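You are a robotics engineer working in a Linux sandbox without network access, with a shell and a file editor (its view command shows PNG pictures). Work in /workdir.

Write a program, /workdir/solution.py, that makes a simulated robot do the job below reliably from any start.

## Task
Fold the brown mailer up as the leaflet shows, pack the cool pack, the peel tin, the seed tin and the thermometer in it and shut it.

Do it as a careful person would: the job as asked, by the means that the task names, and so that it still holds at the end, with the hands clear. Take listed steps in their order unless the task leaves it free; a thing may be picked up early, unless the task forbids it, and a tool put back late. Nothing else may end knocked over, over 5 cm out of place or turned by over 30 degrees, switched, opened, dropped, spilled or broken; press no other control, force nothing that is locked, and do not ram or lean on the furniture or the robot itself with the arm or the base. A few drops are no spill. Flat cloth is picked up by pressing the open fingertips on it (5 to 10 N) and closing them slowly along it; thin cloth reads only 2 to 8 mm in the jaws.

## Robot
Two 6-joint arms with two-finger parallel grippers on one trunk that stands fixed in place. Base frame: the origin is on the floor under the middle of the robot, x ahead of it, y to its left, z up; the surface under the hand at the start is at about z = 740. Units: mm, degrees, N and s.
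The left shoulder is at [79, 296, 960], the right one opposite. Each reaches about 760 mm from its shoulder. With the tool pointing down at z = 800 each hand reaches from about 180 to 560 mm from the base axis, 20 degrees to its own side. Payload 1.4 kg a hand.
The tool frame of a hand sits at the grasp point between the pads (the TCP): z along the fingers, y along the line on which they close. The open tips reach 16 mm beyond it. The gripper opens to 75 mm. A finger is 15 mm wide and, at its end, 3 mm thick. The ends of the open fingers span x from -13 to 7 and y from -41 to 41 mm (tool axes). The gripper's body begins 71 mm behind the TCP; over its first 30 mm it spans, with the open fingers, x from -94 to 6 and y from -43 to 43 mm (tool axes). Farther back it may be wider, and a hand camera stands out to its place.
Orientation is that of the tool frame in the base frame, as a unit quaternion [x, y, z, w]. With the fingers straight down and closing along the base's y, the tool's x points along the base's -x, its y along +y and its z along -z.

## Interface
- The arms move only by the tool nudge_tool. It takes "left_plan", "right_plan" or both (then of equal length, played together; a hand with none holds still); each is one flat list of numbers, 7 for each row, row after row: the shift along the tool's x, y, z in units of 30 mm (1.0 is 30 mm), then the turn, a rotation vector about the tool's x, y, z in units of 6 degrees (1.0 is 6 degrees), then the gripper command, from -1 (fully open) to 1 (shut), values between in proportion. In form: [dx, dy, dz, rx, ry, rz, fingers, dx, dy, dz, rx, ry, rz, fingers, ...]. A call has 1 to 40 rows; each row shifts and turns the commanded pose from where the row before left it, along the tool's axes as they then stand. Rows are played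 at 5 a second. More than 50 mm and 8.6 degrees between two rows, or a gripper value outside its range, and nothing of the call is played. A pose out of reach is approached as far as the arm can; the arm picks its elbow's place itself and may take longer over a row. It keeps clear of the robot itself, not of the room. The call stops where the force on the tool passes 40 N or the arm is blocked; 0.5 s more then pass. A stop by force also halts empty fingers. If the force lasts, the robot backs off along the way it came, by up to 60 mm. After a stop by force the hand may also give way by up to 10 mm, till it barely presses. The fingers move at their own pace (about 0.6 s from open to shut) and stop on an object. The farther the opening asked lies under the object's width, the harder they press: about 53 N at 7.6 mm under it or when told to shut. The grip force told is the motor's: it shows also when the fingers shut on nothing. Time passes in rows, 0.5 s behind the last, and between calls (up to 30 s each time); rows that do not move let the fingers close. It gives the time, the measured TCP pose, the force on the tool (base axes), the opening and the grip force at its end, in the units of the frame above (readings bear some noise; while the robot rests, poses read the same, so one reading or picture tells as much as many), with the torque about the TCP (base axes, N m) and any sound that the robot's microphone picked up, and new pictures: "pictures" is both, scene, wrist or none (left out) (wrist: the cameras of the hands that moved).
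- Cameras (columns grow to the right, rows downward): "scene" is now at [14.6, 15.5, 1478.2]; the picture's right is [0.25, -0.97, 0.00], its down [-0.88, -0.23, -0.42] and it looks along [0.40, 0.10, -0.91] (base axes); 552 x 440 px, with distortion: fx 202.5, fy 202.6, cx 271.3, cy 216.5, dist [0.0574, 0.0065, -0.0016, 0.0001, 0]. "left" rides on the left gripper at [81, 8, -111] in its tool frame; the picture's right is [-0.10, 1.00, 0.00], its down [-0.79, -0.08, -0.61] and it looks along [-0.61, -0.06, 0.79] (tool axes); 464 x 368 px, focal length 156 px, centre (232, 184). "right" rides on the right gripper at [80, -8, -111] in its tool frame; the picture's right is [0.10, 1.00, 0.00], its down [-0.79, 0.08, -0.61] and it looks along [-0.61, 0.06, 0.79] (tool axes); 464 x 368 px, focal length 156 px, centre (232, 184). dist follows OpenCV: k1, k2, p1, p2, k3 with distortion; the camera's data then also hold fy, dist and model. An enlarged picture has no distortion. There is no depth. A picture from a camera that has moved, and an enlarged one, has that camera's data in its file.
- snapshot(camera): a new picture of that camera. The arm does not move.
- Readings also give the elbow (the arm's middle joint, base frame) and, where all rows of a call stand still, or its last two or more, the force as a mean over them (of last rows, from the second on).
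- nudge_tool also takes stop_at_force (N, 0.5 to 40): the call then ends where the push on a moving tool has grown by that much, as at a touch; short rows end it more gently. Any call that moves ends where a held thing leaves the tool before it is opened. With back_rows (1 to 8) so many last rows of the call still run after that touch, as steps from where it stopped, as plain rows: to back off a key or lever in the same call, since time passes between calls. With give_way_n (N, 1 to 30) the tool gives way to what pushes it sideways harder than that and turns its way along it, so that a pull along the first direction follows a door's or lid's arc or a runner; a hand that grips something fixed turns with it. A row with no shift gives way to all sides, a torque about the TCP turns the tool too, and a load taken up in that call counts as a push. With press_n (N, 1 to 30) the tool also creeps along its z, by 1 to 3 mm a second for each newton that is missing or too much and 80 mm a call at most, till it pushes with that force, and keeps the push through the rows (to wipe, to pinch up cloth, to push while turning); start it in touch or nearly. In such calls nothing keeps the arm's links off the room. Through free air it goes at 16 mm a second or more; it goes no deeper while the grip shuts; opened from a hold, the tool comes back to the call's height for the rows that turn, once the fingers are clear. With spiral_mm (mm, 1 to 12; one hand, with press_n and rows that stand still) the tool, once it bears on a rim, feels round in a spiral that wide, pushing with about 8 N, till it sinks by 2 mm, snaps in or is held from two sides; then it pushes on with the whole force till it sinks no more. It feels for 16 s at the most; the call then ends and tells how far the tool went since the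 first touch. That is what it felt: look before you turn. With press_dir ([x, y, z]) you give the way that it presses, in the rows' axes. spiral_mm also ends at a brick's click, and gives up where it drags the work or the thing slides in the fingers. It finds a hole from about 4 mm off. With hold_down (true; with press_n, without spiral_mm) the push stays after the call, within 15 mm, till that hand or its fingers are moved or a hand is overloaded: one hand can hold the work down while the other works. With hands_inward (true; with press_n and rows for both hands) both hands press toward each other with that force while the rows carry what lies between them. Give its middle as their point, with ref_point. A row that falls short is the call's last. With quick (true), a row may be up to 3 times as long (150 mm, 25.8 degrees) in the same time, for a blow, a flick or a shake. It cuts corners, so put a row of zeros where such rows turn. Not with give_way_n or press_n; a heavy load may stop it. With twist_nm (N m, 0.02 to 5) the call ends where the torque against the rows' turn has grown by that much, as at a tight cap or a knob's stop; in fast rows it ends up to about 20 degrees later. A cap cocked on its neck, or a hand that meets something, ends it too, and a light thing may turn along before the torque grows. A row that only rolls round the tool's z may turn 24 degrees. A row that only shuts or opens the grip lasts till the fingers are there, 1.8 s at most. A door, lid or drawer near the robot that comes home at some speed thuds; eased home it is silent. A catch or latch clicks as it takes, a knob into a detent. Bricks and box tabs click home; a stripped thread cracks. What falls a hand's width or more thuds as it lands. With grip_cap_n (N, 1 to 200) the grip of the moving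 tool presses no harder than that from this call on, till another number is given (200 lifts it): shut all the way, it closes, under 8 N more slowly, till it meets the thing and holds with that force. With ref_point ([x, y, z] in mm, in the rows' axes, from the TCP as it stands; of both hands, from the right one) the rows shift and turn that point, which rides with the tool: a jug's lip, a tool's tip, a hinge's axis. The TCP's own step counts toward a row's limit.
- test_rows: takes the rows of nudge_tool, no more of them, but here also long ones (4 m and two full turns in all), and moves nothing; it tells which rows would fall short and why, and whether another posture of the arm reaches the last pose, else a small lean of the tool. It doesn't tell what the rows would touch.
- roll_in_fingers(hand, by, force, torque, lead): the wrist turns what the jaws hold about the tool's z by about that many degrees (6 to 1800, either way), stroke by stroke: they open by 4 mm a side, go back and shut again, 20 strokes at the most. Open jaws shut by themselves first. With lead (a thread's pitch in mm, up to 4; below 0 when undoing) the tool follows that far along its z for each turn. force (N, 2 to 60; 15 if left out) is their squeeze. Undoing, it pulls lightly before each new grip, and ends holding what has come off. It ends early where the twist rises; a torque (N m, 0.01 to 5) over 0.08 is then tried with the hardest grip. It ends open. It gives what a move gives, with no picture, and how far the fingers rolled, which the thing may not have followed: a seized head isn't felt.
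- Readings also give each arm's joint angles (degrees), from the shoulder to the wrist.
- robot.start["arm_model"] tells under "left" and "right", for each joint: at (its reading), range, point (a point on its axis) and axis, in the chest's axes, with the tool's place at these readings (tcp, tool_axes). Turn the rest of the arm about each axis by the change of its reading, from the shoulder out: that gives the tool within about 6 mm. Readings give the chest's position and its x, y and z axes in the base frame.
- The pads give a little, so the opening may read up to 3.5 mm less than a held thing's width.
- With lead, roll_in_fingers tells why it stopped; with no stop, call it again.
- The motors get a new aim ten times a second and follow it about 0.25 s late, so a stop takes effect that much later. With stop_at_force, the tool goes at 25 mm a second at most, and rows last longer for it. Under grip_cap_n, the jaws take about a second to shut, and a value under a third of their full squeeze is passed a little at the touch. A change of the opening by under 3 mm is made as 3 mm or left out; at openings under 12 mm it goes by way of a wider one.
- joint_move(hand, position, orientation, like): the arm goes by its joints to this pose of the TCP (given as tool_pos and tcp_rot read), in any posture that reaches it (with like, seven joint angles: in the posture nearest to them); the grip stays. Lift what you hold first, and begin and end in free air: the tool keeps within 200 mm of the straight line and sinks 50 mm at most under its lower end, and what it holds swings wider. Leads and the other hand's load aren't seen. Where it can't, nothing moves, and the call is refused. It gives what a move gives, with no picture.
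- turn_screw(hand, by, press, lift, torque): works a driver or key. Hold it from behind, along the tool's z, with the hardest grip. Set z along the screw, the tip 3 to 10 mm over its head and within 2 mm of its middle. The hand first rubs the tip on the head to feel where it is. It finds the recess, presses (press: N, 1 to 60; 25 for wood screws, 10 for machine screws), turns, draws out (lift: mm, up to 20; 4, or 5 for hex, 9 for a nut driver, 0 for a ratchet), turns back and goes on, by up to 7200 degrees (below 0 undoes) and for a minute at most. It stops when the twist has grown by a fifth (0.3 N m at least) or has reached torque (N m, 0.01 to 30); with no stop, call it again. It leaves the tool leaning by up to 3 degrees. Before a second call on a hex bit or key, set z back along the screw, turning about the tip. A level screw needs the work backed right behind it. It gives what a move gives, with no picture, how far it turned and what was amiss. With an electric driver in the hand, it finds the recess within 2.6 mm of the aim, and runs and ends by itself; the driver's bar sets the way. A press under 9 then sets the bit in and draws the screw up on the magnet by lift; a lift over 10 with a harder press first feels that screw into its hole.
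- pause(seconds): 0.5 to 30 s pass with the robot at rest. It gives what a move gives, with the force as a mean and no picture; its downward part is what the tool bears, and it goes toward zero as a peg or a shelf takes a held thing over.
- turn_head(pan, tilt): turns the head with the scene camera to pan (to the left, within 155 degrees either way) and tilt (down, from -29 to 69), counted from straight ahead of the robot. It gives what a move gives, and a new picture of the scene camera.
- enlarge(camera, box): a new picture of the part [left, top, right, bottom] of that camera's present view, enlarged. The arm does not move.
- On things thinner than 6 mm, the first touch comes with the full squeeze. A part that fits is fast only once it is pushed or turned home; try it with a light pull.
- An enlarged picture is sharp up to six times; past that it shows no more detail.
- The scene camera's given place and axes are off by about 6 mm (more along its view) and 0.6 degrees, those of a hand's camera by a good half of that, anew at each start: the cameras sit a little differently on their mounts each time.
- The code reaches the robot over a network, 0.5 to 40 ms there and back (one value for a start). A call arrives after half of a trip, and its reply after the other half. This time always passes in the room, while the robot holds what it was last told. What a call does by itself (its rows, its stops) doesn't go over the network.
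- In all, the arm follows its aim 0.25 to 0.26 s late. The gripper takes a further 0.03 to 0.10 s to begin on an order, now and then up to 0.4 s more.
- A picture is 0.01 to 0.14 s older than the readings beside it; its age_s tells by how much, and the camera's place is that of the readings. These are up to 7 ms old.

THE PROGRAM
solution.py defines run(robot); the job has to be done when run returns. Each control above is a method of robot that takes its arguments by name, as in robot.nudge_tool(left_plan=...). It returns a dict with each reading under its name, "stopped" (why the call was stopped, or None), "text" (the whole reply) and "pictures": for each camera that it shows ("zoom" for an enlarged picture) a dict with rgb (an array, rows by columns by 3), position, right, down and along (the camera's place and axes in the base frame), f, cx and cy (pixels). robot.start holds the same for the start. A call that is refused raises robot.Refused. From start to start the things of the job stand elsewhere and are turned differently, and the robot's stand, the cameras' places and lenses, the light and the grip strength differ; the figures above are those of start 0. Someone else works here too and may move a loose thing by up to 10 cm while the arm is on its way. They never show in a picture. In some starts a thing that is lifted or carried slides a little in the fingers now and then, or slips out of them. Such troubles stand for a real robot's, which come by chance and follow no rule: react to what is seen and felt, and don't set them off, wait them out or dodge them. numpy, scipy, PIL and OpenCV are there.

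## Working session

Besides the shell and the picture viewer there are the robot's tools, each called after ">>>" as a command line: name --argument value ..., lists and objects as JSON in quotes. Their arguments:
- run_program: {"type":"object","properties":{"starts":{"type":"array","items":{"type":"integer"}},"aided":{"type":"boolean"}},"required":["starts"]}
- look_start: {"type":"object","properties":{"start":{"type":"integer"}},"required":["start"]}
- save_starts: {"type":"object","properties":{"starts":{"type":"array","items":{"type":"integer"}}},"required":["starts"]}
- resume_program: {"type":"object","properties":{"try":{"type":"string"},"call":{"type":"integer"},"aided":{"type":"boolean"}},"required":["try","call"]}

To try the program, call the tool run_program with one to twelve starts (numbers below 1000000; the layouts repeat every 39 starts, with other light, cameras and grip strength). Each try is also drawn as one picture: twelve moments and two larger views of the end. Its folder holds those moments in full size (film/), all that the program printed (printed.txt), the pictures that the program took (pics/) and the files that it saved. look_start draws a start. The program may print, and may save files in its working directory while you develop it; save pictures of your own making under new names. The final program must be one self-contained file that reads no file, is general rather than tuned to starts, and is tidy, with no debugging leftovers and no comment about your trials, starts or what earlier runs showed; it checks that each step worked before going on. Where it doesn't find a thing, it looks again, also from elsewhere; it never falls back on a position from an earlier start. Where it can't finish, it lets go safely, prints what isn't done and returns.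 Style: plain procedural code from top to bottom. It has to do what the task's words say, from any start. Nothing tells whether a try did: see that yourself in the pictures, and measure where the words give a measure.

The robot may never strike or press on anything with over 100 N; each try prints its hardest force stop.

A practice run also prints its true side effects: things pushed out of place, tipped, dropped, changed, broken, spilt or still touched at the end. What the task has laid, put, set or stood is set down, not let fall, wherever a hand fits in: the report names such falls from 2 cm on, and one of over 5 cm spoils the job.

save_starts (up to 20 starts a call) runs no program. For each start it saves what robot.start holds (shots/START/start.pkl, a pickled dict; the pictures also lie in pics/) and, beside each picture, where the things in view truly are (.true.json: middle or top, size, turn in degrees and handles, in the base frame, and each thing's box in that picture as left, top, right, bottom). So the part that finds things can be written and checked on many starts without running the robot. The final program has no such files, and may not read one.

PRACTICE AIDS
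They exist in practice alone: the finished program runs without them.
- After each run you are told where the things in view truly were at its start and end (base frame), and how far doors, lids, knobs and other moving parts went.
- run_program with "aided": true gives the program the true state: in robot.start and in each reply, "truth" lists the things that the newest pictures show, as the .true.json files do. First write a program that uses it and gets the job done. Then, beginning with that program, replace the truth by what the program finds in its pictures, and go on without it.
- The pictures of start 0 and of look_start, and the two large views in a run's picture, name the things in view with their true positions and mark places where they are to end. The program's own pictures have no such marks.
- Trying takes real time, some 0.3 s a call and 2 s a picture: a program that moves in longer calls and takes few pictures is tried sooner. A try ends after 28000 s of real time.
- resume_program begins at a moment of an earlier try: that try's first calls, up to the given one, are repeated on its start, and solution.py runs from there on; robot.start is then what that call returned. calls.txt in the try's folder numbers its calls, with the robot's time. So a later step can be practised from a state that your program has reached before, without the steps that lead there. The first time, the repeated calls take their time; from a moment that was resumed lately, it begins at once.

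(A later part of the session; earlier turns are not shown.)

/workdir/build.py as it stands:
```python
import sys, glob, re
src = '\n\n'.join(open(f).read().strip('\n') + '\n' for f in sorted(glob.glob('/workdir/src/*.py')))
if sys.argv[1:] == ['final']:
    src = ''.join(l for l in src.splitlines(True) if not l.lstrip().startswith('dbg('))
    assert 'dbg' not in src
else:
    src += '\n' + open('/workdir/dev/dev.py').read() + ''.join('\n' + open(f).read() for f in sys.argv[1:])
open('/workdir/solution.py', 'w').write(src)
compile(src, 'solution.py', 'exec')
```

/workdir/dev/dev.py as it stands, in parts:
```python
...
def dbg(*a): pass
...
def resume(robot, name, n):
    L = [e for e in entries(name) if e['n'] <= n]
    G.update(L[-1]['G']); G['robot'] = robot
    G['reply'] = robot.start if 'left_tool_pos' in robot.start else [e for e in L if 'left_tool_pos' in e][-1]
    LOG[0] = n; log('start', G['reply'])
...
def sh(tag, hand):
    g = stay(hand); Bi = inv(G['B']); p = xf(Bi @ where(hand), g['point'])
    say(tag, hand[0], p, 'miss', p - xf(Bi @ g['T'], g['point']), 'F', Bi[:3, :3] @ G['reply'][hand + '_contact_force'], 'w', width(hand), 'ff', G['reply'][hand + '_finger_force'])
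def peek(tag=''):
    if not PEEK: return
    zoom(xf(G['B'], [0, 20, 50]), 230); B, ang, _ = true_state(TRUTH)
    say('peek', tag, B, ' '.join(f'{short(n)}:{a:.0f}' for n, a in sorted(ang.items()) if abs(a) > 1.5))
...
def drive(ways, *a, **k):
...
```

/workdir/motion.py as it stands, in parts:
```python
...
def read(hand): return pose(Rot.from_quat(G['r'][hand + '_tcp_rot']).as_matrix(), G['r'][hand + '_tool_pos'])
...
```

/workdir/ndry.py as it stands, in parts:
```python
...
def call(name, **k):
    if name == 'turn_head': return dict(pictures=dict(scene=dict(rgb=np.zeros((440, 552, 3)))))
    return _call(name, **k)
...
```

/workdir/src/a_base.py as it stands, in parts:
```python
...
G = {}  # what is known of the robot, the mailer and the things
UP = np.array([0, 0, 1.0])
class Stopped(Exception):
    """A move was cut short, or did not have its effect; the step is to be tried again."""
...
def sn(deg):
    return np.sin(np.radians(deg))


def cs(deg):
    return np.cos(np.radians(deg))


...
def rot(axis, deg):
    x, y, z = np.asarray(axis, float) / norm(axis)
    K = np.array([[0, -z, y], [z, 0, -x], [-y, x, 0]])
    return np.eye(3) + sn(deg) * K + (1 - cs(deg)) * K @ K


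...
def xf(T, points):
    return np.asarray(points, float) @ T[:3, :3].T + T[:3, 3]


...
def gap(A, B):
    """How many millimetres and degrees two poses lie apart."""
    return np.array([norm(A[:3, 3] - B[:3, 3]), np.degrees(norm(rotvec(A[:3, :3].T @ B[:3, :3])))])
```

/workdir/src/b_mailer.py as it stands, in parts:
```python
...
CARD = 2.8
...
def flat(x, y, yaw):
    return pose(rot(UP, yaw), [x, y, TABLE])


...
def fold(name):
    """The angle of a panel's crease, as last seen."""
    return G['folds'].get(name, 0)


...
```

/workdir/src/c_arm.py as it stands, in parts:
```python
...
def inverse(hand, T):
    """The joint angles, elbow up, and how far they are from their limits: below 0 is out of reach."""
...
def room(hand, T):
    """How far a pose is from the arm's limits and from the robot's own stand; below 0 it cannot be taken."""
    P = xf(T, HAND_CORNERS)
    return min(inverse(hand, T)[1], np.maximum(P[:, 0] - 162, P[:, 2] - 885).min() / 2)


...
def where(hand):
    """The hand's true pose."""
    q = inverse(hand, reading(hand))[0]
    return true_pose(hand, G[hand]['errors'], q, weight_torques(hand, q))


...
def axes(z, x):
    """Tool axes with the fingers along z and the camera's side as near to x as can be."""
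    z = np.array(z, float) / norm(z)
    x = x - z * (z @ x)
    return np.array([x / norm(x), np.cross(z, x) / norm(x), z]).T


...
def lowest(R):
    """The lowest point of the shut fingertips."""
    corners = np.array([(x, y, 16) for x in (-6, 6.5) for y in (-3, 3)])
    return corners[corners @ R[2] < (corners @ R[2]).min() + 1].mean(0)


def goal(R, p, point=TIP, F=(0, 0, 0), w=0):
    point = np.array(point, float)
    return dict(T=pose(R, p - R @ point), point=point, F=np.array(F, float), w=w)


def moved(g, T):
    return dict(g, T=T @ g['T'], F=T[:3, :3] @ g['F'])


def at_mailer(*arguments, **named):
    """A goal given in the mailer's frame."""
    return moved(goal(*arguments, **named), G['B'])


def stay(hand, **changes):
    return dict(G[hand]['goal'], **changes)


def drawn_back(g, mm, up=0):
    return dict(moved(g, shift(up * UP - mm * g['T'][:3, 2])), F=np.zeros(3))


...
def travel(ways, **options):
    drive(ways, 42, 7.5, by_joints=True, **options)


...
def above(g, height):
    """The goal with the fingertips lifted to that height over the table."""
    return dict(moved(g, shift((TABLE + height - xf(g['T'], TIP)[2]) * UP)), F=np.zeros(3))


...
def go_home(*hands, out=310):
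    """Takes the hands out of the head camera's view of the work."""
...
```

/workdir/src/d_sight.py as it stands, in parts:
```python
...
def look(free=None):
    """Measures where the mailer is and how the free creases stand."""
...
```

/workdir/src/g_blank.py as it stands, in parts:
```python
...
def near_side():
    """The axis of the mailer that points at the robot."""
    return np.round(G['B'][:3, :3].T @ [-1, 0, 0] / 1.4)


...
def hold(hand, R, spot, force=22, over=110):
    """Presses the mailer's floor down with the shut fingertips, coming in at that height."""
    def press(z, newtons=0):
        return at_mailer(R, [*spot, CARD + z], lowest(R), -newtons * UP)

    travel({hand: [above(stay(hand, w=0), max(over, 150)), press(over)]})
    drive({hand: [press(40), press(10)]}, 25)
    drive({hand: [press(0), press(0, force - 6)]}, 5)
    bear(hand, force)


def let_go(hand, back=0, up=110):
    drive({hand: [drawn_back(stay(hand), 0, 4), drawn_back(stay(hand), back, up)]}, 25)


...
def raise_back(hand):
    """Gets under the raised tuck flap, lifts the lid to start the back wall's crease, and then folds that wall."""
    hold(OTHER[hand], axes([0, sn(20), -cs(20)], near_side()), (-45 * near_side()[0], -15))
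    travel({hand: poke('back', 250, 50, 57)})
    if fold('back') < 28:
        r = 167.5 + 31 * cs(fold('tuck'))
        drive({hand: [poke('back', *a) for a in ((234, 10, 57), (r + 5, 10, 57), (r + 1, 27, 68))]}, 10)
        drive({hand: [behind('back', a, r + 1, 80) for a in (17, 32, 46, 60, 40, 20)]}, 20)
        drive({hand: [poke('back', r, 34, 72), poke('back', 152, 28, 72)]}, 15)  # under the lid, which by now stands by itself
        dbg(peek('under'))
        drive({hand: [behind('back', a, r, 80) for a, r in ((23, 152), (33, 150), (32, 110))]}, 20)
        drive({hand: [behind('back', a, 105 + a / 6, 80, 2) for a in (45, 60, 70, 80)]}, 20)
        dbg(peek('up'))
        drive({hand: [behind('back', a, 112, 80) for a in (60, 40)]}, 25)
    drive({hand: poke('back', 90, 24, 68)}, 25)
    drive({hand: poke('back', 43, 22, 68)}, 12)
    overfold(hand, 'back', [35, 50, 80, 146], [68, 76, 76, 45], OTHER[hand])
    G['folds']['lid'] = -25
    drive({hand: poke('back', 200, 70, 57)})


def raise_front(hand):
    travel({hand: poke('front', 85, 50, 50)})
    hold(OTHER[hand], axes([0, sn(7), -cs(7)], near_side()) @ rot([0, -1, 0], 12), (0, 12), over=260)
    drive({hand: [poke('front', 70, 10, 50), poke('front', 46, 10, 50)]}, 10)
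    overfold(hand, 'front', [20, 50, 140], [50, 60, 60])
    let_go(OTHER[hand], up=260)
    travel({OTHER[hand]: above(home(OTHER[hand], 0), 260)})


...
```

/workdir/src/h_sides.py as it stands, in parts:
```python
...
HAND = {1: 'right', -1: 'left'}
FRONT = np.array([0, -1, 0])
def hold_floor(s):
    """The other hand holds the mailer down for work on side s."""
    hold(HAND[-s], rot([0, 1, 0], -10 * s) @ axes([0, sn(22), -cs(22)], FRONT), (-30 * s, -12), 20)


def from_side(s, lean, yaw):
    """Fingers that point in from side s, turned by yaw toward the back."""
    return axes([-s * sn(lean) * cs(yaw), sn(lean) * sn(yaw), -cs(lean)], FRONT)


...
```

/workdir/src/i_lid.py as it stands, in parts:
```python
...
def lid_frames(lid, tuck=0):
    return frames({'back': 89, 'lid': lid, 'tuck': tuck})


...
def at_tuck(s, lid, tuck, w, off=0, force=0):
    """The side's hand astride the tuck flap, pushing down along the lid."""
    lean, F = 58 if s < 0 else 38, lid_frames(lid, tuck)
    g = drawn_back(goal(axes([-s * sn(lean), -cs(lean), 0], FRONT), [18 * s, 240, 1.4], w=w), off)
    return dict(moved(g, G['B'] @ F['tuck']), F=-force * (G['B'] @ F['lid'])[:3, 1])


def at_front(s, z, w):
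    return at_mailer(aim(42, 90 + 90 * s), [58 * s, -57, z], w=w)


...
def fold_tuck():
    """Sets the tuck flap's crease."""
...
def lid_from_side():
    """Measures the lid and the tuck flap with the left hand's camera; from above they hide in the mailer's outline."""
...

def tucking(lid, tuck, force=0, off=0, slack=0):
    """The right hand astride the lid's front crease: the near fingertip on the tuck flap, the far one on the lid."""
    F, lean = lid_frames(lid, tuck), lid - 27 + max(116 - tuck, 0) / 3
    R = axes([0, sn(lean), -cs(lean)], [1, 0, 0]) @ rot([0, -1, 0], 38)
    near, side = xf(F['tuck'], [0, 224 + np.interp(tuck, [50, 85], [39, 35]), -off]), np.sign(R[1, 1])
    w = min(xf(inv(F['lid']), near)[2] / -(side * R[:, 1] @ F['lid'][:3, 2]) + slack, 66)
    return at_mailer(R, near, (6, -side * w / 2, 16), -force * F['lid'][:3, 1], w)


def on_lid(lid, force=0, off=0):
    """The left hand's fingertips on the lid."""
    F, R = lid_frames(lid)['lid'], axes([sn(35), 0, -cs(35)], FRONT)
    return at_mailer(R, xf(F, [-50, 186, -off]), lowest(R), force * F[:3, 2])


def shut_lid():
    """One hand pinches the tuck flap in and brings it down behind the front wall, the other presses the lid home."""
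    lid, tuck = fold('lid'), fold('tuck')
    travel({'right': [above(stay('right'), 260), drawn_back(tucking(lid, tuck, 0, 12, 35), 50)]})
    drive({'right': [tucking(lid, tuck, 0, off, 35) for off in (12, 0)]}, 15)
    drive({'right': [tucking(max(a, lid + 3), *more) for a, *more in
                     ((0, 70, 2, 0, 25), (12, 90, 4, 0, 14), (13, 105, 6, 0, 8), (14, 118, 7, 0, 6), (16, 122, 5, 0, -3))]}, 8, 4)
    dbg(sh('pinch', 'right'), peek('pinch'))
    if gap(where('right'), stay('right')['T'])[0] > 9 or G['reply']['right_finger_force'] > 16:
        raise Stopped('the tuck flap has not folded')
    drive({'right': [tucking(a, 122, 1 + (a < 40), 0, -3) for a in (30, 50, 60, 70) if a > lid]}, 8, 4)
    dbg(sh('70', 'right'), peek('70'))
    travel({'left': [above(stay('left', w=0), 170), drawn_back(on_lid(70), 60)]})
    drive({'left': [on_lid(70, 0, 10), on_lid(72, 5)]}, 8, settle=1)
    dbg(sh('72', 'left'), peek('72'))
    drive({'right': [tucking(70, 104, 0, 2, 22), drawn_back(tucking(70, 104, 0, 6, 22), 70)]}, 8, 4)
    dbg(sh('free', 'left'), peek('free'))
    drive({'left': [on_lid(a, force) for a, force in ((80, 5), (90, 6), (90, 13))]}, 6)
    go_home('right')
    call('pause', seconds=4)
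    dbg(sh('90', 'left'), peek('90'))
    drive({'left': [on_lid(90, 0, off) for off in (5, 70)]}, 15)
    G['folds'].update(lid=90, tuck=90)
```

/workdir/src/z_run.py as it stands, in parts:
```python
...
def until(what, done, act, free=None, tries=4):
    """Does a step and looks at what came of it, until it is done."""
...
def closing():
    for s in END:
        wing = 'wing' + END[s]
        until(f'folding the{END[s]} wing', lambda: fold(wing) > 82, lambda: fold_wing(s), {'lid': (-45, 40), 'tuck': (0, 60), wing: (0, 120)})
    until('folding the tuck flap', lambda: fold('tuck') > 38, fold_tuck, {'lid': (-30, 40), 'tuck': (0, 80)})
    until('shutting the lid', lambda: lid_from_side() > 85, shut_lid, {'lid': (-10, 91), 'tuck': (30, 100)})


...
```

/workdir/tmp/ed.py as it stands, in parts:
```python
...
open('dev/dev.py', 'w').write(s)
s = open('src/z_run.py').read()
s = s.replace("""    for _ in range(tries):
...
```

>>> resume_program --try "079_start22" --call 472 --aided true

```text
start 22: the program ran to its end; ended at 1047 s after 28 calls; force stops 0; side effects: none; picture: runs/083_start22/film.png
truly, at the start (base frame, mm): brown mailer middle [491.0, 126.0, 741.0], turned -117.0 degrees; cool pack middle [465.0, 388.0, 749.0], turned -63.0 degrees; brown mailer inside top [494.0, 124.0, 743.0], turned -117.0 degrees; peel tin middle [591.0, 403.0, 749.0], turned -72.0 degrees; seed tin middle [416.0, -138.0, 749.0], turned 22.0 degrees; thermometer middle [488.0, -252.0, 748.0], turned -174.0 degrees; brown mailer right inner wall middle [407.0, -41.0, 741.0], turned to 0.0 degrees (shut 90.0, open 0.0); brown mailer right wall top middle [422.0, -13.0, 741.0], turned to 0.0 degrees (shut 90.0, open 0.0); brown mailer right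 outer wall middle [436.0, 16.0, 741.0], turned to -0.0 degrees (shut 90.0, open 0.0); brown mailer right front ear middle [364.0, 61.0, 741.0], turned to -0.0 degrees (shut 90.0, open 0.0); brown mailer right back ear middle [515.0, -14.0, 741.0], turned to 0.0 degrees (shut 90.0, open 0.0); brown mailer front wall middle [414.0, 164.0, 741.0], turned to 0.0 degrees (shut 90.0, open 0.0); brown mailer right lid wing middle [597.0, -43.0, 741.0], turned to 0.0 degrees (shut 90.0, open 0.0); brown mailer back wall middle [567.0, 88.0, 741.0], turned to -0.0 degrees (shut 90.0, open 0.0); brown mailer lid middle [642.0, 50.0, 741.0], turned to -0.0 degrees (shut 90.0, open 0.0); brown mailer left front ear middle [467.0, 266.0, 741.0], turned to -0.0 degrees (shut 90.0, open 0.0)
truly, at the end (base frame, mm): brown mailer middle [474.0, -1.0, 741.0], turned -96.0 degrees; cool pack middle [487.0, 32.0, 752.0], turned -4.0 degrees; brown mailer right wall top middle [464.0, -91.0, 799.0], turned to 91.8 degrees (shut 90.0, open 0.0); brown mailer right lid wing middle [463.0, -80.0, 814.0], turned to 97.7 degrees (shut 90.0, open 0.0); brown mailer right outer wall middle [464.0, -94.0, 771.0], turned to 89.5 degrees (shut 90.0, open 0.0); brown mailer right inner wall middle [465.0, -87.0, 771.0], turned to 87.4 degrees (shut 90.0, open 0.0); brown mailer left wall top middle [484.0, 88.0, 799.0], turned to 92.3 degrees (shut 90.0, open 0.0); brown mailer left lid wing middle [480.0, 79.0, 814.0], turned to 94.8 degrees (shut 90.0, open 0.0); brown mailer left outer wall middle [485.0, 92.0, 771.0], turned to 89.5 degrees (shut 90.0, open 0.0); brown mailer left inner wall middle [484.0, 85.0, 771.0], turned to 87.0 degrees (shut 90.0, open 0.0); brown mailer tuck flap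 middle [414.0, 5.0, 860.0], turned to 39.4 degrees (shut 90.0, open 0.0); brown mailer front wall middle [419.0, 5.0, 770.0], turned to 91.0 degrees (shut 90.0, open 0.0); brown mailer lid middle [484.0, -2.0, 831.0], turned to 53.9 degrees (shut 90.0, open 0.0); brown mailer back wall middle [530.0, -7.0, 771.0], turned to 91.3 degrees (shut 90.0, open 0.0)
truly, parts that move: brown mailer right inner wall turns from 90 (shut) to 0 (open) degrees: 0 at the start, 0 to 111.3 on the way, 87.4 at the end; brown mailer right wall top turns from 90 (shut) to 0 (open) degrees: 0 at the start, -0.3 to 94 on the way, 91.8 at the end; brown mailer right outer wall turns from 90 (shut) to 0 (open) degrees: -0 at the start, -0.8 to 90.9 on the way, 89.5 at the end; brown mailer right front ear turns from 90 (shut) to 0 (open) degrees: -0 at the start, -32.8 to 141.6 on the way, 89.5 at the end; brown mailer right back ear turns from 90 (shut) to 0 (open) degrees: 0 at the start, -39 to 146.7 on the way, 89.5 at the end; brown mailer front wall turns from 90 (shut) to 0 (open) degrees: 0 at the start, -0.1 to 148.1 on the way, 91 at the end; brown mailer right lid wing turns from 90 (shut) to 0 (open) degrees: 0 at the start, -1.3 to 164.8 on the way, 97.7 at the end; brown mailer back wall turns from 90 (shut) to 0 (open) degrees: -0 at the start, -0.1 to 150.9 on the way, 91.3 at the end
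473 look [436.   0. -94.] err [-4.3  0.1  0.4] tilt 0 tuck:50 feR:81/90 tR:83/92 tL:82/92
473 MARK shutting the lid t=984
475 side [436.   0. -94.] err [-4.3  0.1  0.4] tilt 0 tuck:50/50 tL:82/92
476 TILTED right 2
479 pinch r [ -1.   -0.7 142.3] miss [-1.  -5.   1.8] F [-2.6  5.7  3.5] w 32.5 ff 3.5
480 peek pinch [457.   2. -96.   0.] back:90 front:90 iR:87 lid:30 oR:90 tL:92 tR:92 tuck:92 wL:95 wR:98
481 STOPPED stopped in row 2 (right hand): the held thing left the tool; the commanded pose 
482 70 r [  1.1 -40.2  61.3] miss [ 1.1 -0.7 -2.6] F [0.5 0.  5. ] w 32.0 ff 0.1
483 peek 70 [471.  -1. -96.   0.] front:90 feL:90 feR:90 iR:87 lid:76 tL:92 tR:92 tuck:64 wL:95 wR:98
485 72 l [-51.9 -14.7  78.9] miss [-1.9 -4.9 -5. ] F [-1.1 -3.1  1.3] w 0.0 ff 44.3
486 peek 72 [474.  -1. -96.   0.] front:90 feL:90 feR:90 iL:87 lid:78 oL:90 tL:92 tuck:52 wL:95 wR:98
487 free l [-51.8 -13.5  78.8] miss [-1.8 -3.7 -5.1] F [-2.5 -5.5  1.3] w 0.0 ff 43.8
488 peek free [474.  -1. -96.   0.] back:91 beL:90 front:90 feL:90 iL:87 lid:78 oL:90 tL:92 tuck:51 wL:95
492 90 l [-52.3 -16.9  58.7] miss [-2.3 -2.8 -3.2] F [-4.8 -0.8 15.2] w 0.0 ff 43.5
493 peek 90 [474.  -1. -96.   0.] back:91 beL:90 front:91 feL:90 iL:87 lid:87 oL:90 tL:92 tuck:29 wL:95
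497 look [470.  -1. -96.] err [-4.3 -0.5 -0.2] tilt 0 lid:55 tuck:41 feR:81/90 tR:83/92 tL:82/92
497 TILTED left 12
499 side [470.  -1. -96.] err [-4.3 -0.5 -0.2] tilt 0 lid:55/54 tuck:39/39 tL:82/92
no shutting the lid
```

```bash
cd /workdir && python3 - <<'E'
s = open('src/i_lid.py').read()
old = s[s.index("def shut_lid():"):]
new = '''def open_lid():
    """Draws a half shut lid upright again by its tuck flap, while the other hand presses on the side wall."""
    lid, tuck = fold('lid'), fold('tuck')
    hold('left', axes([sn(40), 0, -cs(40)], FRONT), (-90, -35, 60), 20, 60)
    travel({'right': [above(stay('right', w=60), 170), at_tuck(1, lid, tuck, 60, 50)]})
    drive({'right': at_tuck(1, lid, tuck, 60)}, 20)
    drive({'right': at_tuck(1, lid, tuck, 0)}, settle=3)
    drive({'right': [at_tuck(1, a, tuck, 0) for a in (*np.linspace(lid, -25, 6), -5, 10)]}, 15, 5)
    dbg(sh('open', 'right'), peek('open'))
    drive({'right': at_tuck(1, 10, tuck, 70)}, settle=2)
    drive({'right': at_tuck(1, 10, tuck, 70, 70)})
    let_go('left', 60, 40)
    G['folds']['lid'] = 10


def tuck_in():
    """Pinches the tuck flap in, while the other hand keeps the mailer from sliding, and brings it down behind the front wall."""
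    lid, tuck = fold('lid'), fold('tuck')
    travel({'right': [above(stay('right'), 260), drawn_back(tucking(lid, tuck, 0, 12, 35), 50)], 'left': at_front(-1, 95, 40)})
    drive({'right': tucking(lid, tuck, 0, 12, 35), 'left': at_front(-1, 42, 40)}, 20)
    drive({'left': at_front(-1, 42, 0)}, settle=3)
    drive({'right': [tucking(lid, tuck, 0, 0, 35)] + [tucking(max(a, lid), *more) for a, *more in
                     ((0, 70, 2, 0, 25), (8, 90, 4, 0, 14), (10, 105, 6, 0, 8), (12, 118, 7, 0, 6), (15, 122, 5, 0, -3))]}, 8, 4)
    dbg(sh('pinch', 'right'), peek('pinch'))
    if gap(where('right'), stay('right')['T'])[0] > 11 or G['reply']['right_finger_force'] > 16:
        raise Stopped('the tuck flap has not folded')
    drive({'left': at_front(-1, 42, 40)}, settle=1)
    drive({'left': drawn_back(at_front(-1, 42, 40), 100, 10)})
    dbg(sh('alone', 'right'), peek('alone'))
    drive({'right': [tucking(a, 122, 1 + (a < 40), 0, -3) for a in (30, 50, 60, 70)]}, 8, 4)
    dbg(sh('70', 'right'), peek('70'))
    travel({'left': drawn_back(on_lid(70), 60)})
    drive({'left': [on_lid(70, 0, 10), on_lid(72, 5)]}, 8, settle=1)
    drive({'right': [tucking(70, 104, 0, 2, 22), drawn_back(tucking(70, 104, 0, 6, 22), 70)]}, 8, 4)
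    dbg(sh('free', 'left'), peek('free'))


def press_lid(lid):
    drive({'left': [on_lid(a, force) for a, force in ((lid, 5), (90, 6), (90, 13))]}, 6)
    go_home('right')
    call('pause', seconds=4)
    dbg(sh('90', 'left'), peek('90'))
    drive({'left': [on_lid(90, 0, off) for off in (5, 70)]}, 15)
    G['folds'].update(lid=90, tuck=90)


def shut_lid():
    """Does what the lid needs next, by how it stands."""
    lid = fold('lid')
    if lid > 64:
        travel({'left': [above(stay('left', w=0), 170), drawn_back(on_lid(lid), 40)]})
        press_lid(lid)
    elif lid > 24:
        open_lid()
    elif fold('tuck') < 38:
        fold_tuck()
    else:
        tuck_in()
        press_lid(80)
'''
s = s.replace(old, new)
open('src/i_lid.py', 'w').write(s)
s = open('src/g_blank.py').read()
s = s.replace('''    """Presses the mailer's floor down with the shut fingertips, coming in at that height."""
    def press(z, newtons=0):
        return at_mailer(R, [*spot, CARD + z], lowest(R), -newtons * UP)
''', '''    """Presses the mailer down with the shut fingertips, coming in so high over the spot."""
    def press(z, newtons=0):
        return at_mailer(R, spot + z * UP, lowest(R), -newtons * UP)
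''')
s = s.replace("(-45 * near_side()[0], -15))", "(-45 * near_side()[0], -15, CARD))").replace("(0, 12), over=260)", "(0, 12, CARD), over=260)")
open('src/g_blank.py', 'w').write(s)
s = open('src/h_sides.py').read()
s = s.replace("(-30 * s, -12), 20)", "(-30 * s, -12, CARD), 20)")
open('src/h_sides.py', 'w').write(s)
s = open('src/z_run.py').read()
s = s.replace("""    until('folding the tuck flap', lambda: fold('tuck') > 38, fold_tuck, {'lid': (-30, 40), 'tuck': (0, 80)})
    until('shutting the lid', lambda: lid_from_side() > 85, shut_lid, {'lid': (-10, 91), 'tuck': (30, 100)})""",
"""    until('folding the tuck flap', lambda: fold('tuck') > 38, fold_tuck, {'lid': (-30, 40), 'tuck': (0, 80)})
    until('shutting the lid', lambda: lid_from_side() > 85, shut_lid, {'lid': (-10, 91), 'tuck': (0, 100)}, 9)""")
open('src/z_run.py', 'w').write(s)
E
cat > tmp/q.py <<'E'
exec(open('/workdir/nlib.py').read())
for x0 in 390, 420, 470, 520:
    G['B'] = flat(x0, 0, -90)
    for lid, tuck in (54, -7), (54, 40), (54, 56), (40, 50), (10, 50), (-25, 50), (-25, 0):
        print(x0, lid, tuck, [round(room('right', at_tuck(1, lid, tuck, 60, off)['T'])) for off in (0, 50)], end=' | ')
    R = axes([sn(40), 0, -cs(40)], FRONT)
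    print(round(room('left', at_mailer(R, [-90, -35, 60])['T'])), [round(room('right', tucking(*a)['T'])) for a in ((0, 50, 0, 12, 35), (0, 70, 2, 0, 25), (8, 90, 4, 0, 14), (10, 105, 6, 0, 8), (12, 118, 7, 0, 6), (15, 122, 5, 0, -3), (70, 122, 1, 0, -3))])
E
python3 tmp/q.py
```

```text
390 54 -7 [26, 20] | 390 54 40 [-40, -56] | 390 54 56 [-58, -72] | 390 40 50 [-26, -41] | 390 10 50 [31, 23] | 390 -25 50 [57, 55] | 390 -25 0 [-29, -40] | 48 [15, 15, 29, 28, 28, 34, 28]
420 54 -7 [30, 24] | 420 54 40 [-35, -50] | 420 54 56 [-53, -67] | 420 40 50 [-21, -35] | 420 10 50 [36, 28] | 420 -25 50 [53, 53] | 420 -25 0 [-43, -54] | 49 [3, 2, 16, 15, 14, 23, 35]
470 54 -7 [39, 32] | 470 54 40 [-26, -40] | 470 54 56 [-44, -57] | 470 40 50 [-13, -25] | 470 10 50 [45, 37] | 470 -25 50 [32, 36] | 470 -25 0 [-67, -77] | 49 [-19, -20, -6, -7, -8, 1, 44]
520 54 -7 [49, 41] | 520 54 40 [-17, -30] | 520 54 56 [-35, -47] | 520 40 50 [-5, -16] | 520 10 50 [44, 43] | 520 -25 50 [10, 15] | 520 -25 0 [-90, -101] | 33 [-41, -43, -28, -30, -31, -22, 54]
```

```bash
cd /workdir && cat > tmp/q.py <<'E'
exec(open('/workdir/nlib.py').read())
def at_t(s, lid, tuck, lean, cam, off=0):
    F = lid_frames(lid, tuck)
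    g = drawn_back(goal(axes([-s * sn(lean), -cs(lean), 0], FRONT * cam), [18 * s, 240, 1.4]), off)
    return moved(g, G['B'] @ F['tuck'])
for s in 1, -1:
  for cam in 1, -1:
    for lean in 20, 38, 58, 75, 90:
        out = []
        for x0 in 400, 470:
            G['B'] = flat(x0, 0, -90)
            out.append([min(round(room(HAND[s], at_t(s, lid, tuck, lean, cam, off)['T'])) for off in (0, 50)) for lid, tuck in ((54, -7), (54, 40), (54, 58), (30, 50), (0, 50), (-25, 50))])
        print(s, cam, lean, *out)
E
python3 tmp/q.py
```

```text
1 1 20 [36, -38, -67, 12, 51, 42] [45, -29, -55, 17, 53, 15]
1 1 38 [22, -54, -71, -4, 38, 54] [32, -40, -58, 4, 48, 32]
1 1 58 [13, -61, -72, -15, 33, 39] [27, -40, -55, 0, 44, 37]
1 1 75 [14, -48, -59, -12, 24, 19] [24, -27, -41, 3, 22, 18]
1 1 90 [-15, -29, -31, -11, 6, 5] [-1, -12, -14, 2, 5, 4]
1 -1 20 [-3, -58, -79, -1, 6, 5] [4, -42, -64, 7, 10, 8]
1 -1 38 [6, -62, -75, -11, 11, 8] [10, -40, -58, 3, 14, 11]
1 -1 58 [8, -44, -60, -6, 13, 8] [11, -24, -42, 8, 15, 10]
1 -1 75 [3, -24, -39, 2, 8, -2] [6, -9, -24, 15, 10, 1]
1 -1 90 [-16, -8, -7, 2, -13, -38] [-16, 5, 5, 4, -13, -38]
-1 1 20 [36, -38, -67, 12, 51, 42] [45, -29, -55, 17, 53, 15]
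-1 1 38 [22, -54, -71, -4, 38, 54] [32, -40, -58, 4, 48, 32]
-1 1 58 [13, -61, -72, -15, 33, 39] [27, -40, -55, 0, 44, 37]
-1 1 75 [14, -48, -59, -12, 24, 19] [24, -27, -41, 3, 22, 18]
-1 1 90 [-15, -29, -31, -11, 6, 5] [-1, -12, -14, 2, 5, 4]
-1 -1 20 [-3, -58, -79, -1, 6, 5] [4, -42, -64, 7, 10, 8]
-1 -1 38 [6, -62, -75, -11, 11, 8] [10, -40, -58, 3, 14, 11]
-1 -1 58 [8, -44, -60, -6, 13, 8] [11, -24, -42, 8, 15, 10]
-1 -1 75 [3, -24, -39, 2, 8, -2] [6, -9, -24, 15, 10, 1]
-1 -1 90 [-16, -8, -7, 2, -13, -38] [-16, 5, 5, 4, -13, -38]
```

```bash
cd /workdir && python3 - <<'E'
s = open('src/i_lid.py').read()
old = s[s.index("def open_lid():"):s.index("def tuck_in():")]
new = '''def open_lid():
    """Pushes a half shut lid upright again, with a fingertip between the wing and the tuck flap."""
    def way(lid, u, depth):
        return at_mailer(from_side(1, 68, 0), xf(lid_frames(lid)['lid'], [u, 227, depth]))

    lid = fold('lid')
    hold('left', axes([sn(40), 0, -cs(40)], FRONT), (-90, -8, 60), 25, 60)
    travel({'right': [above(stay('right', w=0), 170), way(lid, 130, 30)]})
    drive({'right': [way(lid, 64, 30)] + [way(a, 64, 14) for a in np.linspace(lid, -17, 6)]}, 15)
    dbg(sh('open', 'right'), peek('open'))
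    drive({'right': [way(-5, 64, 14), way(8, 64, 30), way(8, 150, 30)]}, 20)
    let_go('left', 60, 40)
    G['folds']['lid'] = 5


'''
s = s.replace(old, new)
open('src/i_lid.py', 'w').write(s)
E
cat > tmp/q.py <<'E'
exec(open('/workdir/nlib.py').read())
for x0 in 390, 420, 470, 520:
    G['B'] = flat(x0, 0, -90)
    print([round(room('right', at_mailer(from_side(1, 68, 0), xf(lid_frames(lid)['lid'], [u, 227, depth]))['T'])) for lid, u, depth in ((54, 130, 30), (54, 64, 30), (20, 64, 14), (-17, 64, 14), (8, 150, 30))])
E
python3 tmp/q.py
cat > tmp/r1.py <<'E'
PEEK = True
def run0(robot):
    resume(robot, '079_start22', 472 if robot.start['time'] < 1000 else 491)
    look({'lid': (-10, 91), 'tuck': (0, 100)})
    until('shutting the lid', lambda: lid_from_side() > 85, shut_lid, {'lid': (-10, 91), 'tuck': (0, 100)}, 3)
def run(robot):
    try: run0(robot)
    except Unfinished as w: print('no', w)
E
python3 build.py tmp/r1.py
```

```text
[20, 23, 22, 21, 20]
[20, 22, 22, 21, 20]
[20, 22, 21, 6, 20]
[20, 21, 17, -20, 1]
```

>>> resume_program --try "079_start22" --call 472 --aided true

```text
start 22: the program ran to its end; ended at 1113 s after 56 calls; force stops 0; side effects: none; picture: runs/084_start22/film.png
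truly, at the start (base frame, mm): brown mailer middle [491.0, 126.0, 741.0], turned -117.0 degrees; cool pack middle [465.0, 388.0, 749.0], turned -63.0 degrees; brown mailer inside top [494.0, 124.0, 743.0], turned -117.0 degrees; peel tin middle [591.0, 403.0, 749.0], turned -72.0 degrees; seed tin middle [416.0, -138.0, 749.0], turned 22.0 degrees; thermometer middle [488.0, -252.0, 748.0], turned -174.0 degrees; brown mailer right inner wall middle [407.0, -41.0, 741.0], turned to 0.0 degrees (shut 90.0, open 0.0); brown mailer right wall top middle [422.0, -13.0, 741.0], turned to 0.0 degrees (shut 90.0, open 0.0); brown mailer right outer wall middle [436.0, 16.0, 741.0], turned to -0.0 degrees (shut 90.0, open 0.0); brown mailer right front ear middle [364.0, 61.0, 741.0], turned to -0.0 degrees (shut 90.0, open 0.0); brown mailer right back ear middle [515.0, -14.0, 741.0], turned to 0.0 degrees (shut 90.0, open 0.0); brown mailer front wall middle [414.0, 164.0, 741.0], turned to 0.0 degrees (shut 90.0, open 0.0); brown mailer right lid wing middle [597.0, -43.0, 741.0], turned to 0.0 degrees (shut 90.0, open 0.0); brown mailer back wall middle [567.0, 88.0, 741.0], turned to -0.0 degrees (shut 90.0, open 0.0); brown mailer lid middle [642.0, 50.0, 741.0], turned to -0.0 degrees (shut 90.0, open 0.0); brown mailer left front ear middle [467.0, 266.0, 741.0], turned to -0.0 degrees (shut 90.0, open 0.0)
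truly, at the end (base frame, mm): brown mailer middle [448.0, 8.0, 741.0], turned -108.0 degrees; thermometer middle [460.0, 49.0, 769.0], turned 163.0 degrees; brown mailer right wall top middle [421.0, -78.0, 799.0], turned to 90.9 degrees (shut 90.0, open 0.0); brown mailer right lid wing middle [422.0, -66.0, 814.0], turned to 97.6 degrees (shut 90.0, open 0.0); brown mailer right outer wall middle [420.0, -81.0, 771.0], turned to 89.5 degrees (shut 90.0, open 0.0); brown mailer right front ear middle [391.0, -68.0, 769.0], turned to 89.5 degrees (shut 90.0, open 0.0); brown mailer right inner wall middle [422.0, -74.0, 771.0], turned to 88.3 degrees (shut 90.0, open 0.0); brown mailer left lid wing middle [470.0, 86.0, 814.0], turned to 94.7 degrees (shut 90.0, open 0.0); brown mailer left wall top middle [476.0, 94.0, 799.0], turned to 91.6 degrees (shut 90.0, open 0.0); brown mailer tuck flap middle [392.0, 26.0, 857.0], turned to 48.3 degrees (shut 90.0, open 0.0); brown mailer left outer wall middle [477.0, 97.0, 771.0], turned to 89.5 degrees (shut 90.0, open 0.0); brown mailer front wall middle [395.0, 25.0, 770.0], turned to 90.9 degrees (shut 90.0, open 0.0); brown mailer lid middle [458.0, 5.0, 831.0], turned to 53.6 degrees (shut 90.0, open 0.0); brown mailer back wall middle [502.0, -9.0, 771.0], turned to 91.3 degrees (shut 90.0, open 0.0)
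truly, parts that move: brown mailer right inner wall turns from 90 (shut) to 0 (open) degrees: 0 at the start, 0 to 88.3 on the way, 88.3 at the end; brown mailer right wall top turns from 90 (shut) to 0 (open) degrees: 0 at the start, 0 to 91.9 on the way, 90.9 at the end; brown mailer right outer wall turns from 90 (shut) to 0 (open) degrees: -0 at the start, -0 to 89.5 on the way, 89.5 at the end; brown mailer right front ear turns from 90 (shut) to 0 (open) degrees: -0 at the start, -0 to 89.5 on the way, 89.5 at the end; brown mailer right back ear turns from 90 (shut) to 0 (open) degrees: 0 at the start, 0 to 0 on the way, 0 at the end; brown mailer front wall turns from 90 (shut) to 0 (open) degrees: 0 at the start, 0 to 91.3 on the way, 90.9 at the end; brown mailer right lid wing turns from 90 (shut) to 0 (open) degrees: 0 at the start, 0 to 97.8 on the way, 97.6 at the end; brown mailer back wall turns from 90 (shut) to 0 (open) degrees: -0 at the start, -0 to 91.3 on the way, 91.3 at the end
473 look [436.   0. -94.] err [-4.3  0.1  0.4] tilt 0 tuck:50/50 tR:83/92 tL:82/92
473 MARK shutting the lid t=984
475 side [436.   0. -94.] err [-4.3  0.1  0.4] tilt 0 tuck:50/50 tR:83/92 tL:82/92
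476 TILTED right 4
480 pinch r [  0.3   4.  162.5] miss [ 0.3 -1.7 21.1] F [12.   2.2 26.5] w 32.5 ff 1.9
481 peek pinch [439.   0. -94.   0.] back:88 front:89 iL:87 lid:19 oL:90 tL:92 tR:92 tuck:59 wL:95 wR:98
481 FAILED shutting the lid the tuck flap has not folded
487 look [ 419.   15. -106.] err [-4.  -0.6  0.9] tilt 0 tuck:38 feR:81/90 tR:83/91 tL:82/92
487 TILTED left 12
489 side [ 419.   15. -106.] err [-4.  -0.6  0.9] tilt 0 lid:4/4 tuck:30/28 tR:83/91 tL:82/92
490 AGAIN shutting the lid
493 top r [ 18.1  43.4 181.4] miss [ 0.1 -0.8 -0.9] F [ 2.7 -0.8  0.7] w 2.0 ff 57.1
495 peek tuck [ 424.   15. -107.    0.] back:88 front:90 iL:88 lid:-17 oL:90 tL:92 tR:91 tuck:98 wL:95 wR:98
501 look [ 421.   13. -106.] err [-5.1  0.1  0.6] tilt 0 tuck:50 feR:81/90 tR:83/91 tL:82/92
501 TILTED left 14
503 side [ 421.   13. -106.] err [-5.1  0.1  0.6] tilt 0 tuck:51/49 tR:83/91 tL:82/92
504 AGAIN shutting the lid
508 pinch r [  1.8  -3.4 143. ] miss [ 1.8 -9.   1.5] F [-2.9  3.2  4. ] w 32.2 ff 1.8
509 peek pinch [ 426.   13. -107.    0.] back:90 front:90 iL:88 lid:25 oL:90 tL:92 tR:91 tuck:109 wL:95 wR:98
511 alone r [  0.4   2.6 141.8] miss [ 0.4 -3.1  0.4] F [-3.3  3.2  4. ] w 32.2 ff 1.1
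512 peek alone [ 433.   12. -109.    0.] back:90 front:90 iL:88 lid:24 oL:90 tL:92 tR:91 tuck:110 wL:95 wR:98
513 70 r [ -0.8 -41.1  62.9] miss [-0.8 -1.6 -1.1] F [ 0.7 -0.2  4.1] w 32.2 ff 1.0
514 peek 70 [ 445.    9. -109.    0.] front:91 feR:90 iR:88 lid:72 oR:90 tL:92 tR:91 tuck:85 wL:95 wR:98
517 free l [-51.6 -12.7  80.1] miss [-1.6 -3.  -3.8] F [-0.6  2.2  1.5] w 0.0 ff 43.8
518 peek free [ 449.    9. -108.    0.] back:91 front:91 feR:90 iL:88 lid:77 oL:90 tL:92 tuck:61 wL:95 wR:98
521 90 l [-51.5 -16.   59.9] miss [-1.5 -1.9 -2. ] F [-3.2  1.3 12.2] w 0.0 ff 43.7
522 peek 90 [ 448.    8. -108.    0.] back:91 front:91 iL:88 lid:87 oL:90 tL:92 tR:91 tuck:39 wL:95 wR:98
525 look [ 444.    8. -107.] err [-3.8  0.4  0.6] tilt 0 lid:59 tuck:22/48 feR:81/90 tL:82/92
525 TILTED left 22
527 side [ 444.    8. -107.] err [-3.8  0.4  0.6] tilt 0 lid:56/54 tuck:42/48 tL:82/92
no shutting the lid
```

>>> resume_program --try "079_start22" --call 491 --aided true

```text
start 22: the program ran to its end; ended at 1171 s after 57 calls; force stops 0; side effects: none; picture: runs/085_start22/film.png
truly, at the start (base frame, mm): brown mailer middle [491.0, 126.0, 741.0], turned -117.0 degrees; cool pack middle [465.0, 388.0, 749.0], turned -63.0 degrees; brown mailer inside top [494.0, 124.0, 743.0], turned -117.0 degrees; peel tin middle [591.0, 403.0, 749.0], turned -72.0 degrees; seed tin middle [416.0, -138.0, 749.0], turned 22.0 degrees; thermometer middle [488.0, -252.0, 748.0], turned -174.0 degrees; brown mailer right inner wall middle [407.0, -41.0, 741.0], turned to 0.0 degrees (shut 90.0, open 0.0); brown mailer right wall top middle [422.0, -13.0, 741.0], turned to 0.0 degrees (shut 90.0, open 0.0); brown mailer right outer wall middle [436.0, 16.0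, 741.0], turned to -0.0 degrees (shut 90.0, open 0.0); brown mailer right front ear middle [364.0, 61.0, 741.0], turned to -0.0 degrees (shut 90.0, open 0.0); brown mailer right back ear middle [515.0, -14.0, 741.0], turned to 0.0 degrees (shut 90.0, open 0.0); brown mailer front wall middle [414.0, 164.0, 741.0], turned to 0.0 degrees (shut 90.0, open 0.0); brown mailer right lid wing middle [597.0, -43.0, 741.0], turned to 0.0 degrees (shut 90.0, open 0.0); brown mailer back wall middle [567.0, 88.0, 741.0], turned to -0.0 degrees (shut 90.0, open 0.0); brown mailer lid middle [642.0, 50.0, 741.0], turned to -0.0 degrees (shut 90.0, open 0.0); brown mailer left front ear middle [467.0, 266.0, 741.0], turned to -0.0 degrees (shut 90.0, open 0.0)
truly, at the end (base frame, mm): brown mailer middle [447.0, 6.0, 741.0], turned -109.0 degrees; cool pack middle [467.0, 36.0, 752.0], turned -16.0 degrees; brown mailer right wall top middle [417.0, -79.0, 799.0], turned to 91.3 degrees (shut 90.0, open 0.0); brown mailer right lid wing middle [418.0, -68.0, 814.0], turned to 97.5 degrees (shut 90.0, open 0.0); brown mailer right outer wall middle [416.0, -82.0, 771.0], turned to 89.5 degrees (shut 90.0, open 0.0); brown mailer right front ear middle [387.0, -69.0, 769.0], turned to 89.5 degrees (shut 90.0, open 0.0); brown mailer right inner wall middle [418.0, -76.0, 771.0], turned to 88.0 degrees (shut 90.0, open 0.0); brown mailer left lid wing middle [470.0, 83.0, 814.0], turned to 94.2 degrees (shut 90.0, open 0.0); brown mailer tuck flap middle [390.0, 26.0, 866.0], turned to 25.3 degrees (shut 90.0, open 0.0); brown mailer left wall top middle [476.0, 91.0, 799.0], turned to 92.3 degrees (shut 90.0, open 0.0); brown mailer left outer wall middle [477.0, 94.0, 771.0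], turned to 89.5 degrees (shut 90.0, open 0.0); brown mailer left inner wall middle [475.0, 88.0, 771.0], turned to 87.0 degrees (shut 90.0, open 0.0); brown mailer front wall middle [393.0, 24.0, 770.0], turned to 90.1 degrees (shut 90.0, open 0.0); brown mailer lid middle [456.0, 3.0, 831.0], turned to 54.1 degrees (shut 90.0, open 0.0); brown mailer back wall middle [500.0, -12.0, 771.0], turned to 91.3 degrees (shut 90.0, open 0.0)
truly, parts that move: brown mailer right inner wall turns from 90 (shut) to 0 (open) degrees: 0 at the start, 0 to 88 on the way, 88 at the end; brown mailer right wall top turns from 90 (shut) to 0 (open) degrees: 0 at the start, 0 to 91.9 on the way, 91.3 at the end; brown mailer right outer wall turns from 90 (shut) to 0 (open) degrees: -0 at the start, -0 to 89.5 on the way, 89.5 at the end; brown mailer right front ear turns from 90 (shut) to 0 (open) degrees: -0 at the start, -0 to 89.5 on the way, 89.5 at the end; brown mailer right back ear turns from 90 (shut) to 0 (open) degrees: 0 at the start, 0 to 0 on the way, 0 at the end; brown mailer front wall turns from 90 (shut) to 0 (open) degrees: 0 at the start, 0 to 91.3 on the way, 90.1 at the end; brown mailer right lid wing turns from 90 (shut) to 0 (open) degrees: 0 at the start, 0 to 97.8 on the way, 97.5 at the end; brown mailer back wall turns from 90 (shut) to 0 (open) degrees: -0 at the start, -0 to 91.3 on the way, 91.3 at the end
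492 look [469.   1. -94.] err [-4.7 -0.1  0.4] tilt 0 lid:90 tuck:84/38 tR:83/92 tL:82/92
492 MARK shutting the lid t=1034
492 TILTED left 8
494 side [469.   1. -94.] err [-4.7 -0.1  0.4] tilt 0 lid:56/54 tuck:35/38 tR:83/92 tL:82/92
502 open r [ 65.2  81.3 165.8] miss [ 1.2  0.9 -4.4] F [-0.1 -9.7 -0.1] w 0.0 ff 43.6
503 peek open [474.   1. -94.   2.] back:89 front:91 iL:86 lid:-20 oL:90 tL:94 tR:92 tuck:39 wL:95 wR:98
507 look [471.   2. -93.] err [-3.4 -0.3 -0.4] tilt 0 lid:5 tuck:32/39 tR:83/92 tL:82/93 iL:94/86
507 TILTED left 8
509 side [471.   2. -93.] err [-3.4 -0.3 -0.4] tilt 0 lid:5/3 tuck:35/39 tR:83/92 tL:82/93 iL:94/86
510 AGAIN shutting the lid
513 top r [ 19.4  40.  179.5] miss [ 1.4  0.1 -1.6] F [ 3.4 -2.9 -0.4] w 2.0 ff 57.6
515 peek tuck [474.   3. -94.   0.] back:88 front:90 iL:86 lid:-20 oL:90 tL:93 tR:92 tuck:101 wL:95 wR:98
521 look [472.   3. -93.] err [-4.6 -0.1  0.6] tilt 0 tuck:54 feR:81/90 tR:83/92 tL:82/93
521 TILTED left 10
523 side [472.   3. -93.] err [-4.6 -0.1  0.6] tilt 0 tuck:55/53 tR:83/92 tL:82/93
524 AGAIN shutting the lid
524 TILTED right 12
525 TILTED right 10
527 TILTED right 8
527 TILTED right 10
527 TILTED right 4
527 TILTED right 4
527 TILTED right 4
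528 pinch r [ -1.8  -0.6 148.5] miss [-1.8 -6.3  7.1] F [ 0.   2.9 10. ] w 32.5 ff 1.7
529 peek pinch [476.   3. -93.   0.] back:88 front:89 iL:87 lid:36 oL:90 tL:92 tR:91 tuck:6 wL:95 wR:98
531 alone r [ -1.   15.9 141. ] miss [-1.  10.2 -0.4] F [ 2.1 -4.3  0.4] w 32.0 ff 0.1
532 peek alone [ 470.   11. -103.    0.] back:91 iL:87 iR:88 lid:22 oL:90 tL:92 tR:91 tuck:25 wL:94 wR:98
533 70 r [ -0.7 -40.7  63.4] miss [-0.7 -1.2 -0.5] F [ 0.4 -0.2  4.6] w 32.0 ff 0.0
534 peek 70 [ 453.    9. -109.    0.] back:91 front:90 feR:90 iR:88 lid:85 oR:90 tR:91 tuck:26 wL:94 wR:98
537 free l [-52.4 -14.7  78.1] miss [-2.4 -4.9 -5.8] F [-0.7  1.3  1.3] w 0.0 ff 43.9
538 peek free [ 447.    7. -109.    0.] back:91 front:90 iL:87 lid:72 oL:90 tL:92 tR:91 tuck:26 wL:94 wR:98
541 90 l [-53.1 -18.8  58.1] miss [-3.1 -4.8 -3.9] F [-4.2  2.5 13. ] w 0.0 ff 43.7
542 peek 90 [ 447.    6. -109.    0.] back:91 front:90 iL:87 lid:87 oL:90 tL:92 tR:91 tuck:24 wL:94 wR:98
545 look [ 443.    6. -109.] err [-4.3  0.2  0.1] tilt 0 lid:55 tuck:25/25 feR:81/90 tR:83/91 tL:82/92
545 TILTED left 22
547 side [ 443.    6. -109.] err [-4.3  0.2  0.1] tilt 0 lid:55/54 tuck:24/25 tR:83/91 tL:82/92
no shutting the lid
```

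```bash
cd /workdir && cat > tmp/q.py <<'E'
exec(open('/workdir/nlib.py').read())
def tk(lid, tuck, side_lean, k, off=0, slack=0):
    F, lean = lid_frames(lid, tuck), lid - 25 + max(116 - tuck, 0) / k
    R = axes([0, sn(lean), -cs(lean)], [1, 0, 0]) @ rot([0, -1, 0], side_lean)
    near, side = xf(F['tuck'], [0, 224 + np.interp(tuck, [50, 85], [39, 35]), -off]), np.sign(R[1, 1])
    w = min(xf(inv(F['lid']), near)[2] / -(side * R[:, 1] @ F['lid'][:3, 2]) + slack, 66)
    return at_mailer(R, near, (6, -side * w / 2, 16), -0 * F['lid'][:3, 1], w)
for sl in 25, 38, 48, 58:
  for x0, yaw in (395, -90), (440, -90), (440, -97), (440, -83), (470, -90):
    G['B'] = flat(x0, 0, yaw)
    print(sl, x0, yaw, [round(room('right', tk(a[0], a[1], sl, 2.2, *a[2:])['T'])) for a in ((0, 50, 12, 35), (0, 70, 0, 25), (8, 90, 0, 14), (10, 105, 0, 8), (12, 118, 0, 6), (15, 122, 0, -3), (70, 122, 0, -3))], inverse('right', tk(12, 118, sl, 2.2)['T'])[0].round())
E
python3 tmp/q.py
```

```text
25 395 -90 [13, 7, 18, 14, 11, 20, 26] [ 34.  52.  49.  75.  62. -52.]
25 440 -90 [-4, -10, -2, -5, -8, 1, 37] [ 31.  70.  14.  93.  62. -56.]
25 440 -97 [0, -5, 5, 1, -2, 7, 37] [ 30.  70.  14.  90.  63. -48.]
25 440 -83 [-9, -16, -5, -10, -13, -5, 37] [ 32.  71.  14.  96.  62. -63.]
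25 470 -90 [-16, -23, -13, -17, -20, -11, 47] [ 29.  71.  14.  93.  62. -57.]
38 395 -90 [29, 24, 35, 31, 29, 36, 29] [ 30.  42.  69.  58.  51. -52.]
38 440 -90 [11, 5, 16, 12, 9, 18, 35] [ 27.  55.  46.  70.  51. -55.]
38 440 -97 [18, 13, 24, 20, 18, 26, 33] [ 27.  49.  58.  60.  52. -47.]
38 440 -83 [4, -3, 8, 3, -3, 9, 36] [ 27.  66.  24.  86.  50. -64.]
38 470 -90 [-2, -8, 3, -2, -5, 4, 43] [ 26.  72.  14.  87.  51. -57.]
48 395 -90 [42, 38, 45, 42, 41, 42, 25] [ 27.  37.  82.  45.  43. -50.]
48 440 -90 [23, 18, 29, 25, 22, 31, 33] [ 24.  48.  63.  55.  42. -54.]
48 440 -97 [32, 28, 39, 36, 33, 42, 34] [ 24.  42.  74.  43.  44. -44.]
48 440 -83 [13, 7, 18, 14, 10, 20, 34] [ 24.  55.  48.  69.  41. -64.]
48 470 -90 [9, 4, 15, 11, 8, 17, 39] [ 23.  58.  44.  65.  42. -56.]
58 395 -90 [39, 35, 36, 34, 32, 34, 21] [ 24.  33.  93.  30.  34. -46.]
58 440 -90 [34, 30, 34, 33, 32, 33, 28] [ 21.  43.  76.  40.  34. -50.]
58 440 -97 [42, 38, 38, 36, 35, 36, 25] [ 21.  37.  87.  25.  37. -39.]
58 440 -83 [22, 17, 28, 24, 21, 30, 34] [ 22.  50.  62.  57.  32. -62.]
58 470 -90 [21, 16, 28, 24, 21, 30, 33] [ 20.  51.  62.  48.  33. -52.]
```

```bash
cd /workdir && python3 - <<'E'
s = open('src/i_lid.py').read()
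old = s[s.index("def tucking("):s.index("def on_lid(")]
new = '''def tucking(lid, tuck, force=0, off=0, slack=0):
    """The right hand astride the lid's front crease: the near fingertip on the tuck flap, the far one on the lid."""
    F, lean = lid_frames(lid, tuck), lid - 25 + max(116 - tuck, 0) / 2.5
    R = axes([0, sn(lean), -cs(lean)], [1, 0, 0]) @ rot([0, -1, 0], 45)
    near, side = xf(F['tuck'], [0, 224 + np.interp(tuck, [50, 85], [39, 35]), -off]), np.sign(R[1, 1])
    w = min(xf(inv(F['lid']), near)[2] / -(side * R[:, 1] @ F['lid'][:3, 2]) + slack, 66)
    return at_mailer(R, near, (6, -side * w / 2, 16), force * np.array([0, .37, -.93]), w)


'''
s = s.replace(old, new)
s = s.replace("""def open_lid():""", """def hold_side_wall():
    hold('left', axes([sn(40), 0, -cs(40)], FRONT), (-90, -8, 60), 25, 60)


def open_lid():""").replace("""    hold('left', axes([sn(40), 0, -cs(40)], FRONT), (-90, -8, 60), 25, 60)
    travel({'right': [above(stay('right', w=0)""", """    hold_side_wall()
    travel({'right': [above(stay('right', w=0)""")
old = s[s.index("def tuck_in():"):s.index("def press_lid(")]
new = '''def tuck_in():
    """Pinches the tuck flap in and brings it down behind the front wall; the left hand takes the lid over."""
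    lid, tuck = fold('lid'), fold('tuck')
    hold_side_wall()
    travel({'right': [above(stay('right'), 260), drawn_back(tucking(lid, tuck, 0, 12, 35), 50)]})
    drive({'right': [tucking(lid, tuck, 0, off, 35) for off in (12, 0)]}, 15)
    drive({'right': [tucking(max(a, lid), *more) for a, *more in
                     ((0, 70, 3, 0, 25), (8, 90, 6, 0, 14), (10, 105, 8, 0, 6), (12, 120, 9, 0, 1), (15, 130, 5, 0, -4))]}, 8, 4, 1)
    dbg(sh('pinch', 'right'), peek('pinch'))
    if gap(where('right'), stay('right')['T'])[0] > 11 or G['reply']['right_finger_force'] > 20:
        raise Stopped('the tuck flap has not folded')
    let_go('left', 70, 10)
    dbg(sh('alone', 'right'), peek('alone'))
    drive({'right': [tucking(a, 130, 1 + (a < 40), 0, -4) for a in (30, 50, 60, 68)]}, 8, 4)
    dbg(sh('68', 'right'), peek('68'))
    travel({'left': drawn_back(on_lid(68), 40)})
    drive({'left': [on_lid(68, 0, 10), on_lid(72, 5)]}, 8, settle=1)
    drive({'right': [tucking(70, 104, 0, 2, 22), drawn_back(tucking(70, 104, 0, 6, 22), 70)]}, 8, 4)
    dbg(sh('free', 'left'), peek('free'))


'''
s = s.replace(old, new)
open('src/i_lid.py', 'w').write(s)
E
python3 build.py tmp/r1.py
```

```text
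(no output)
```

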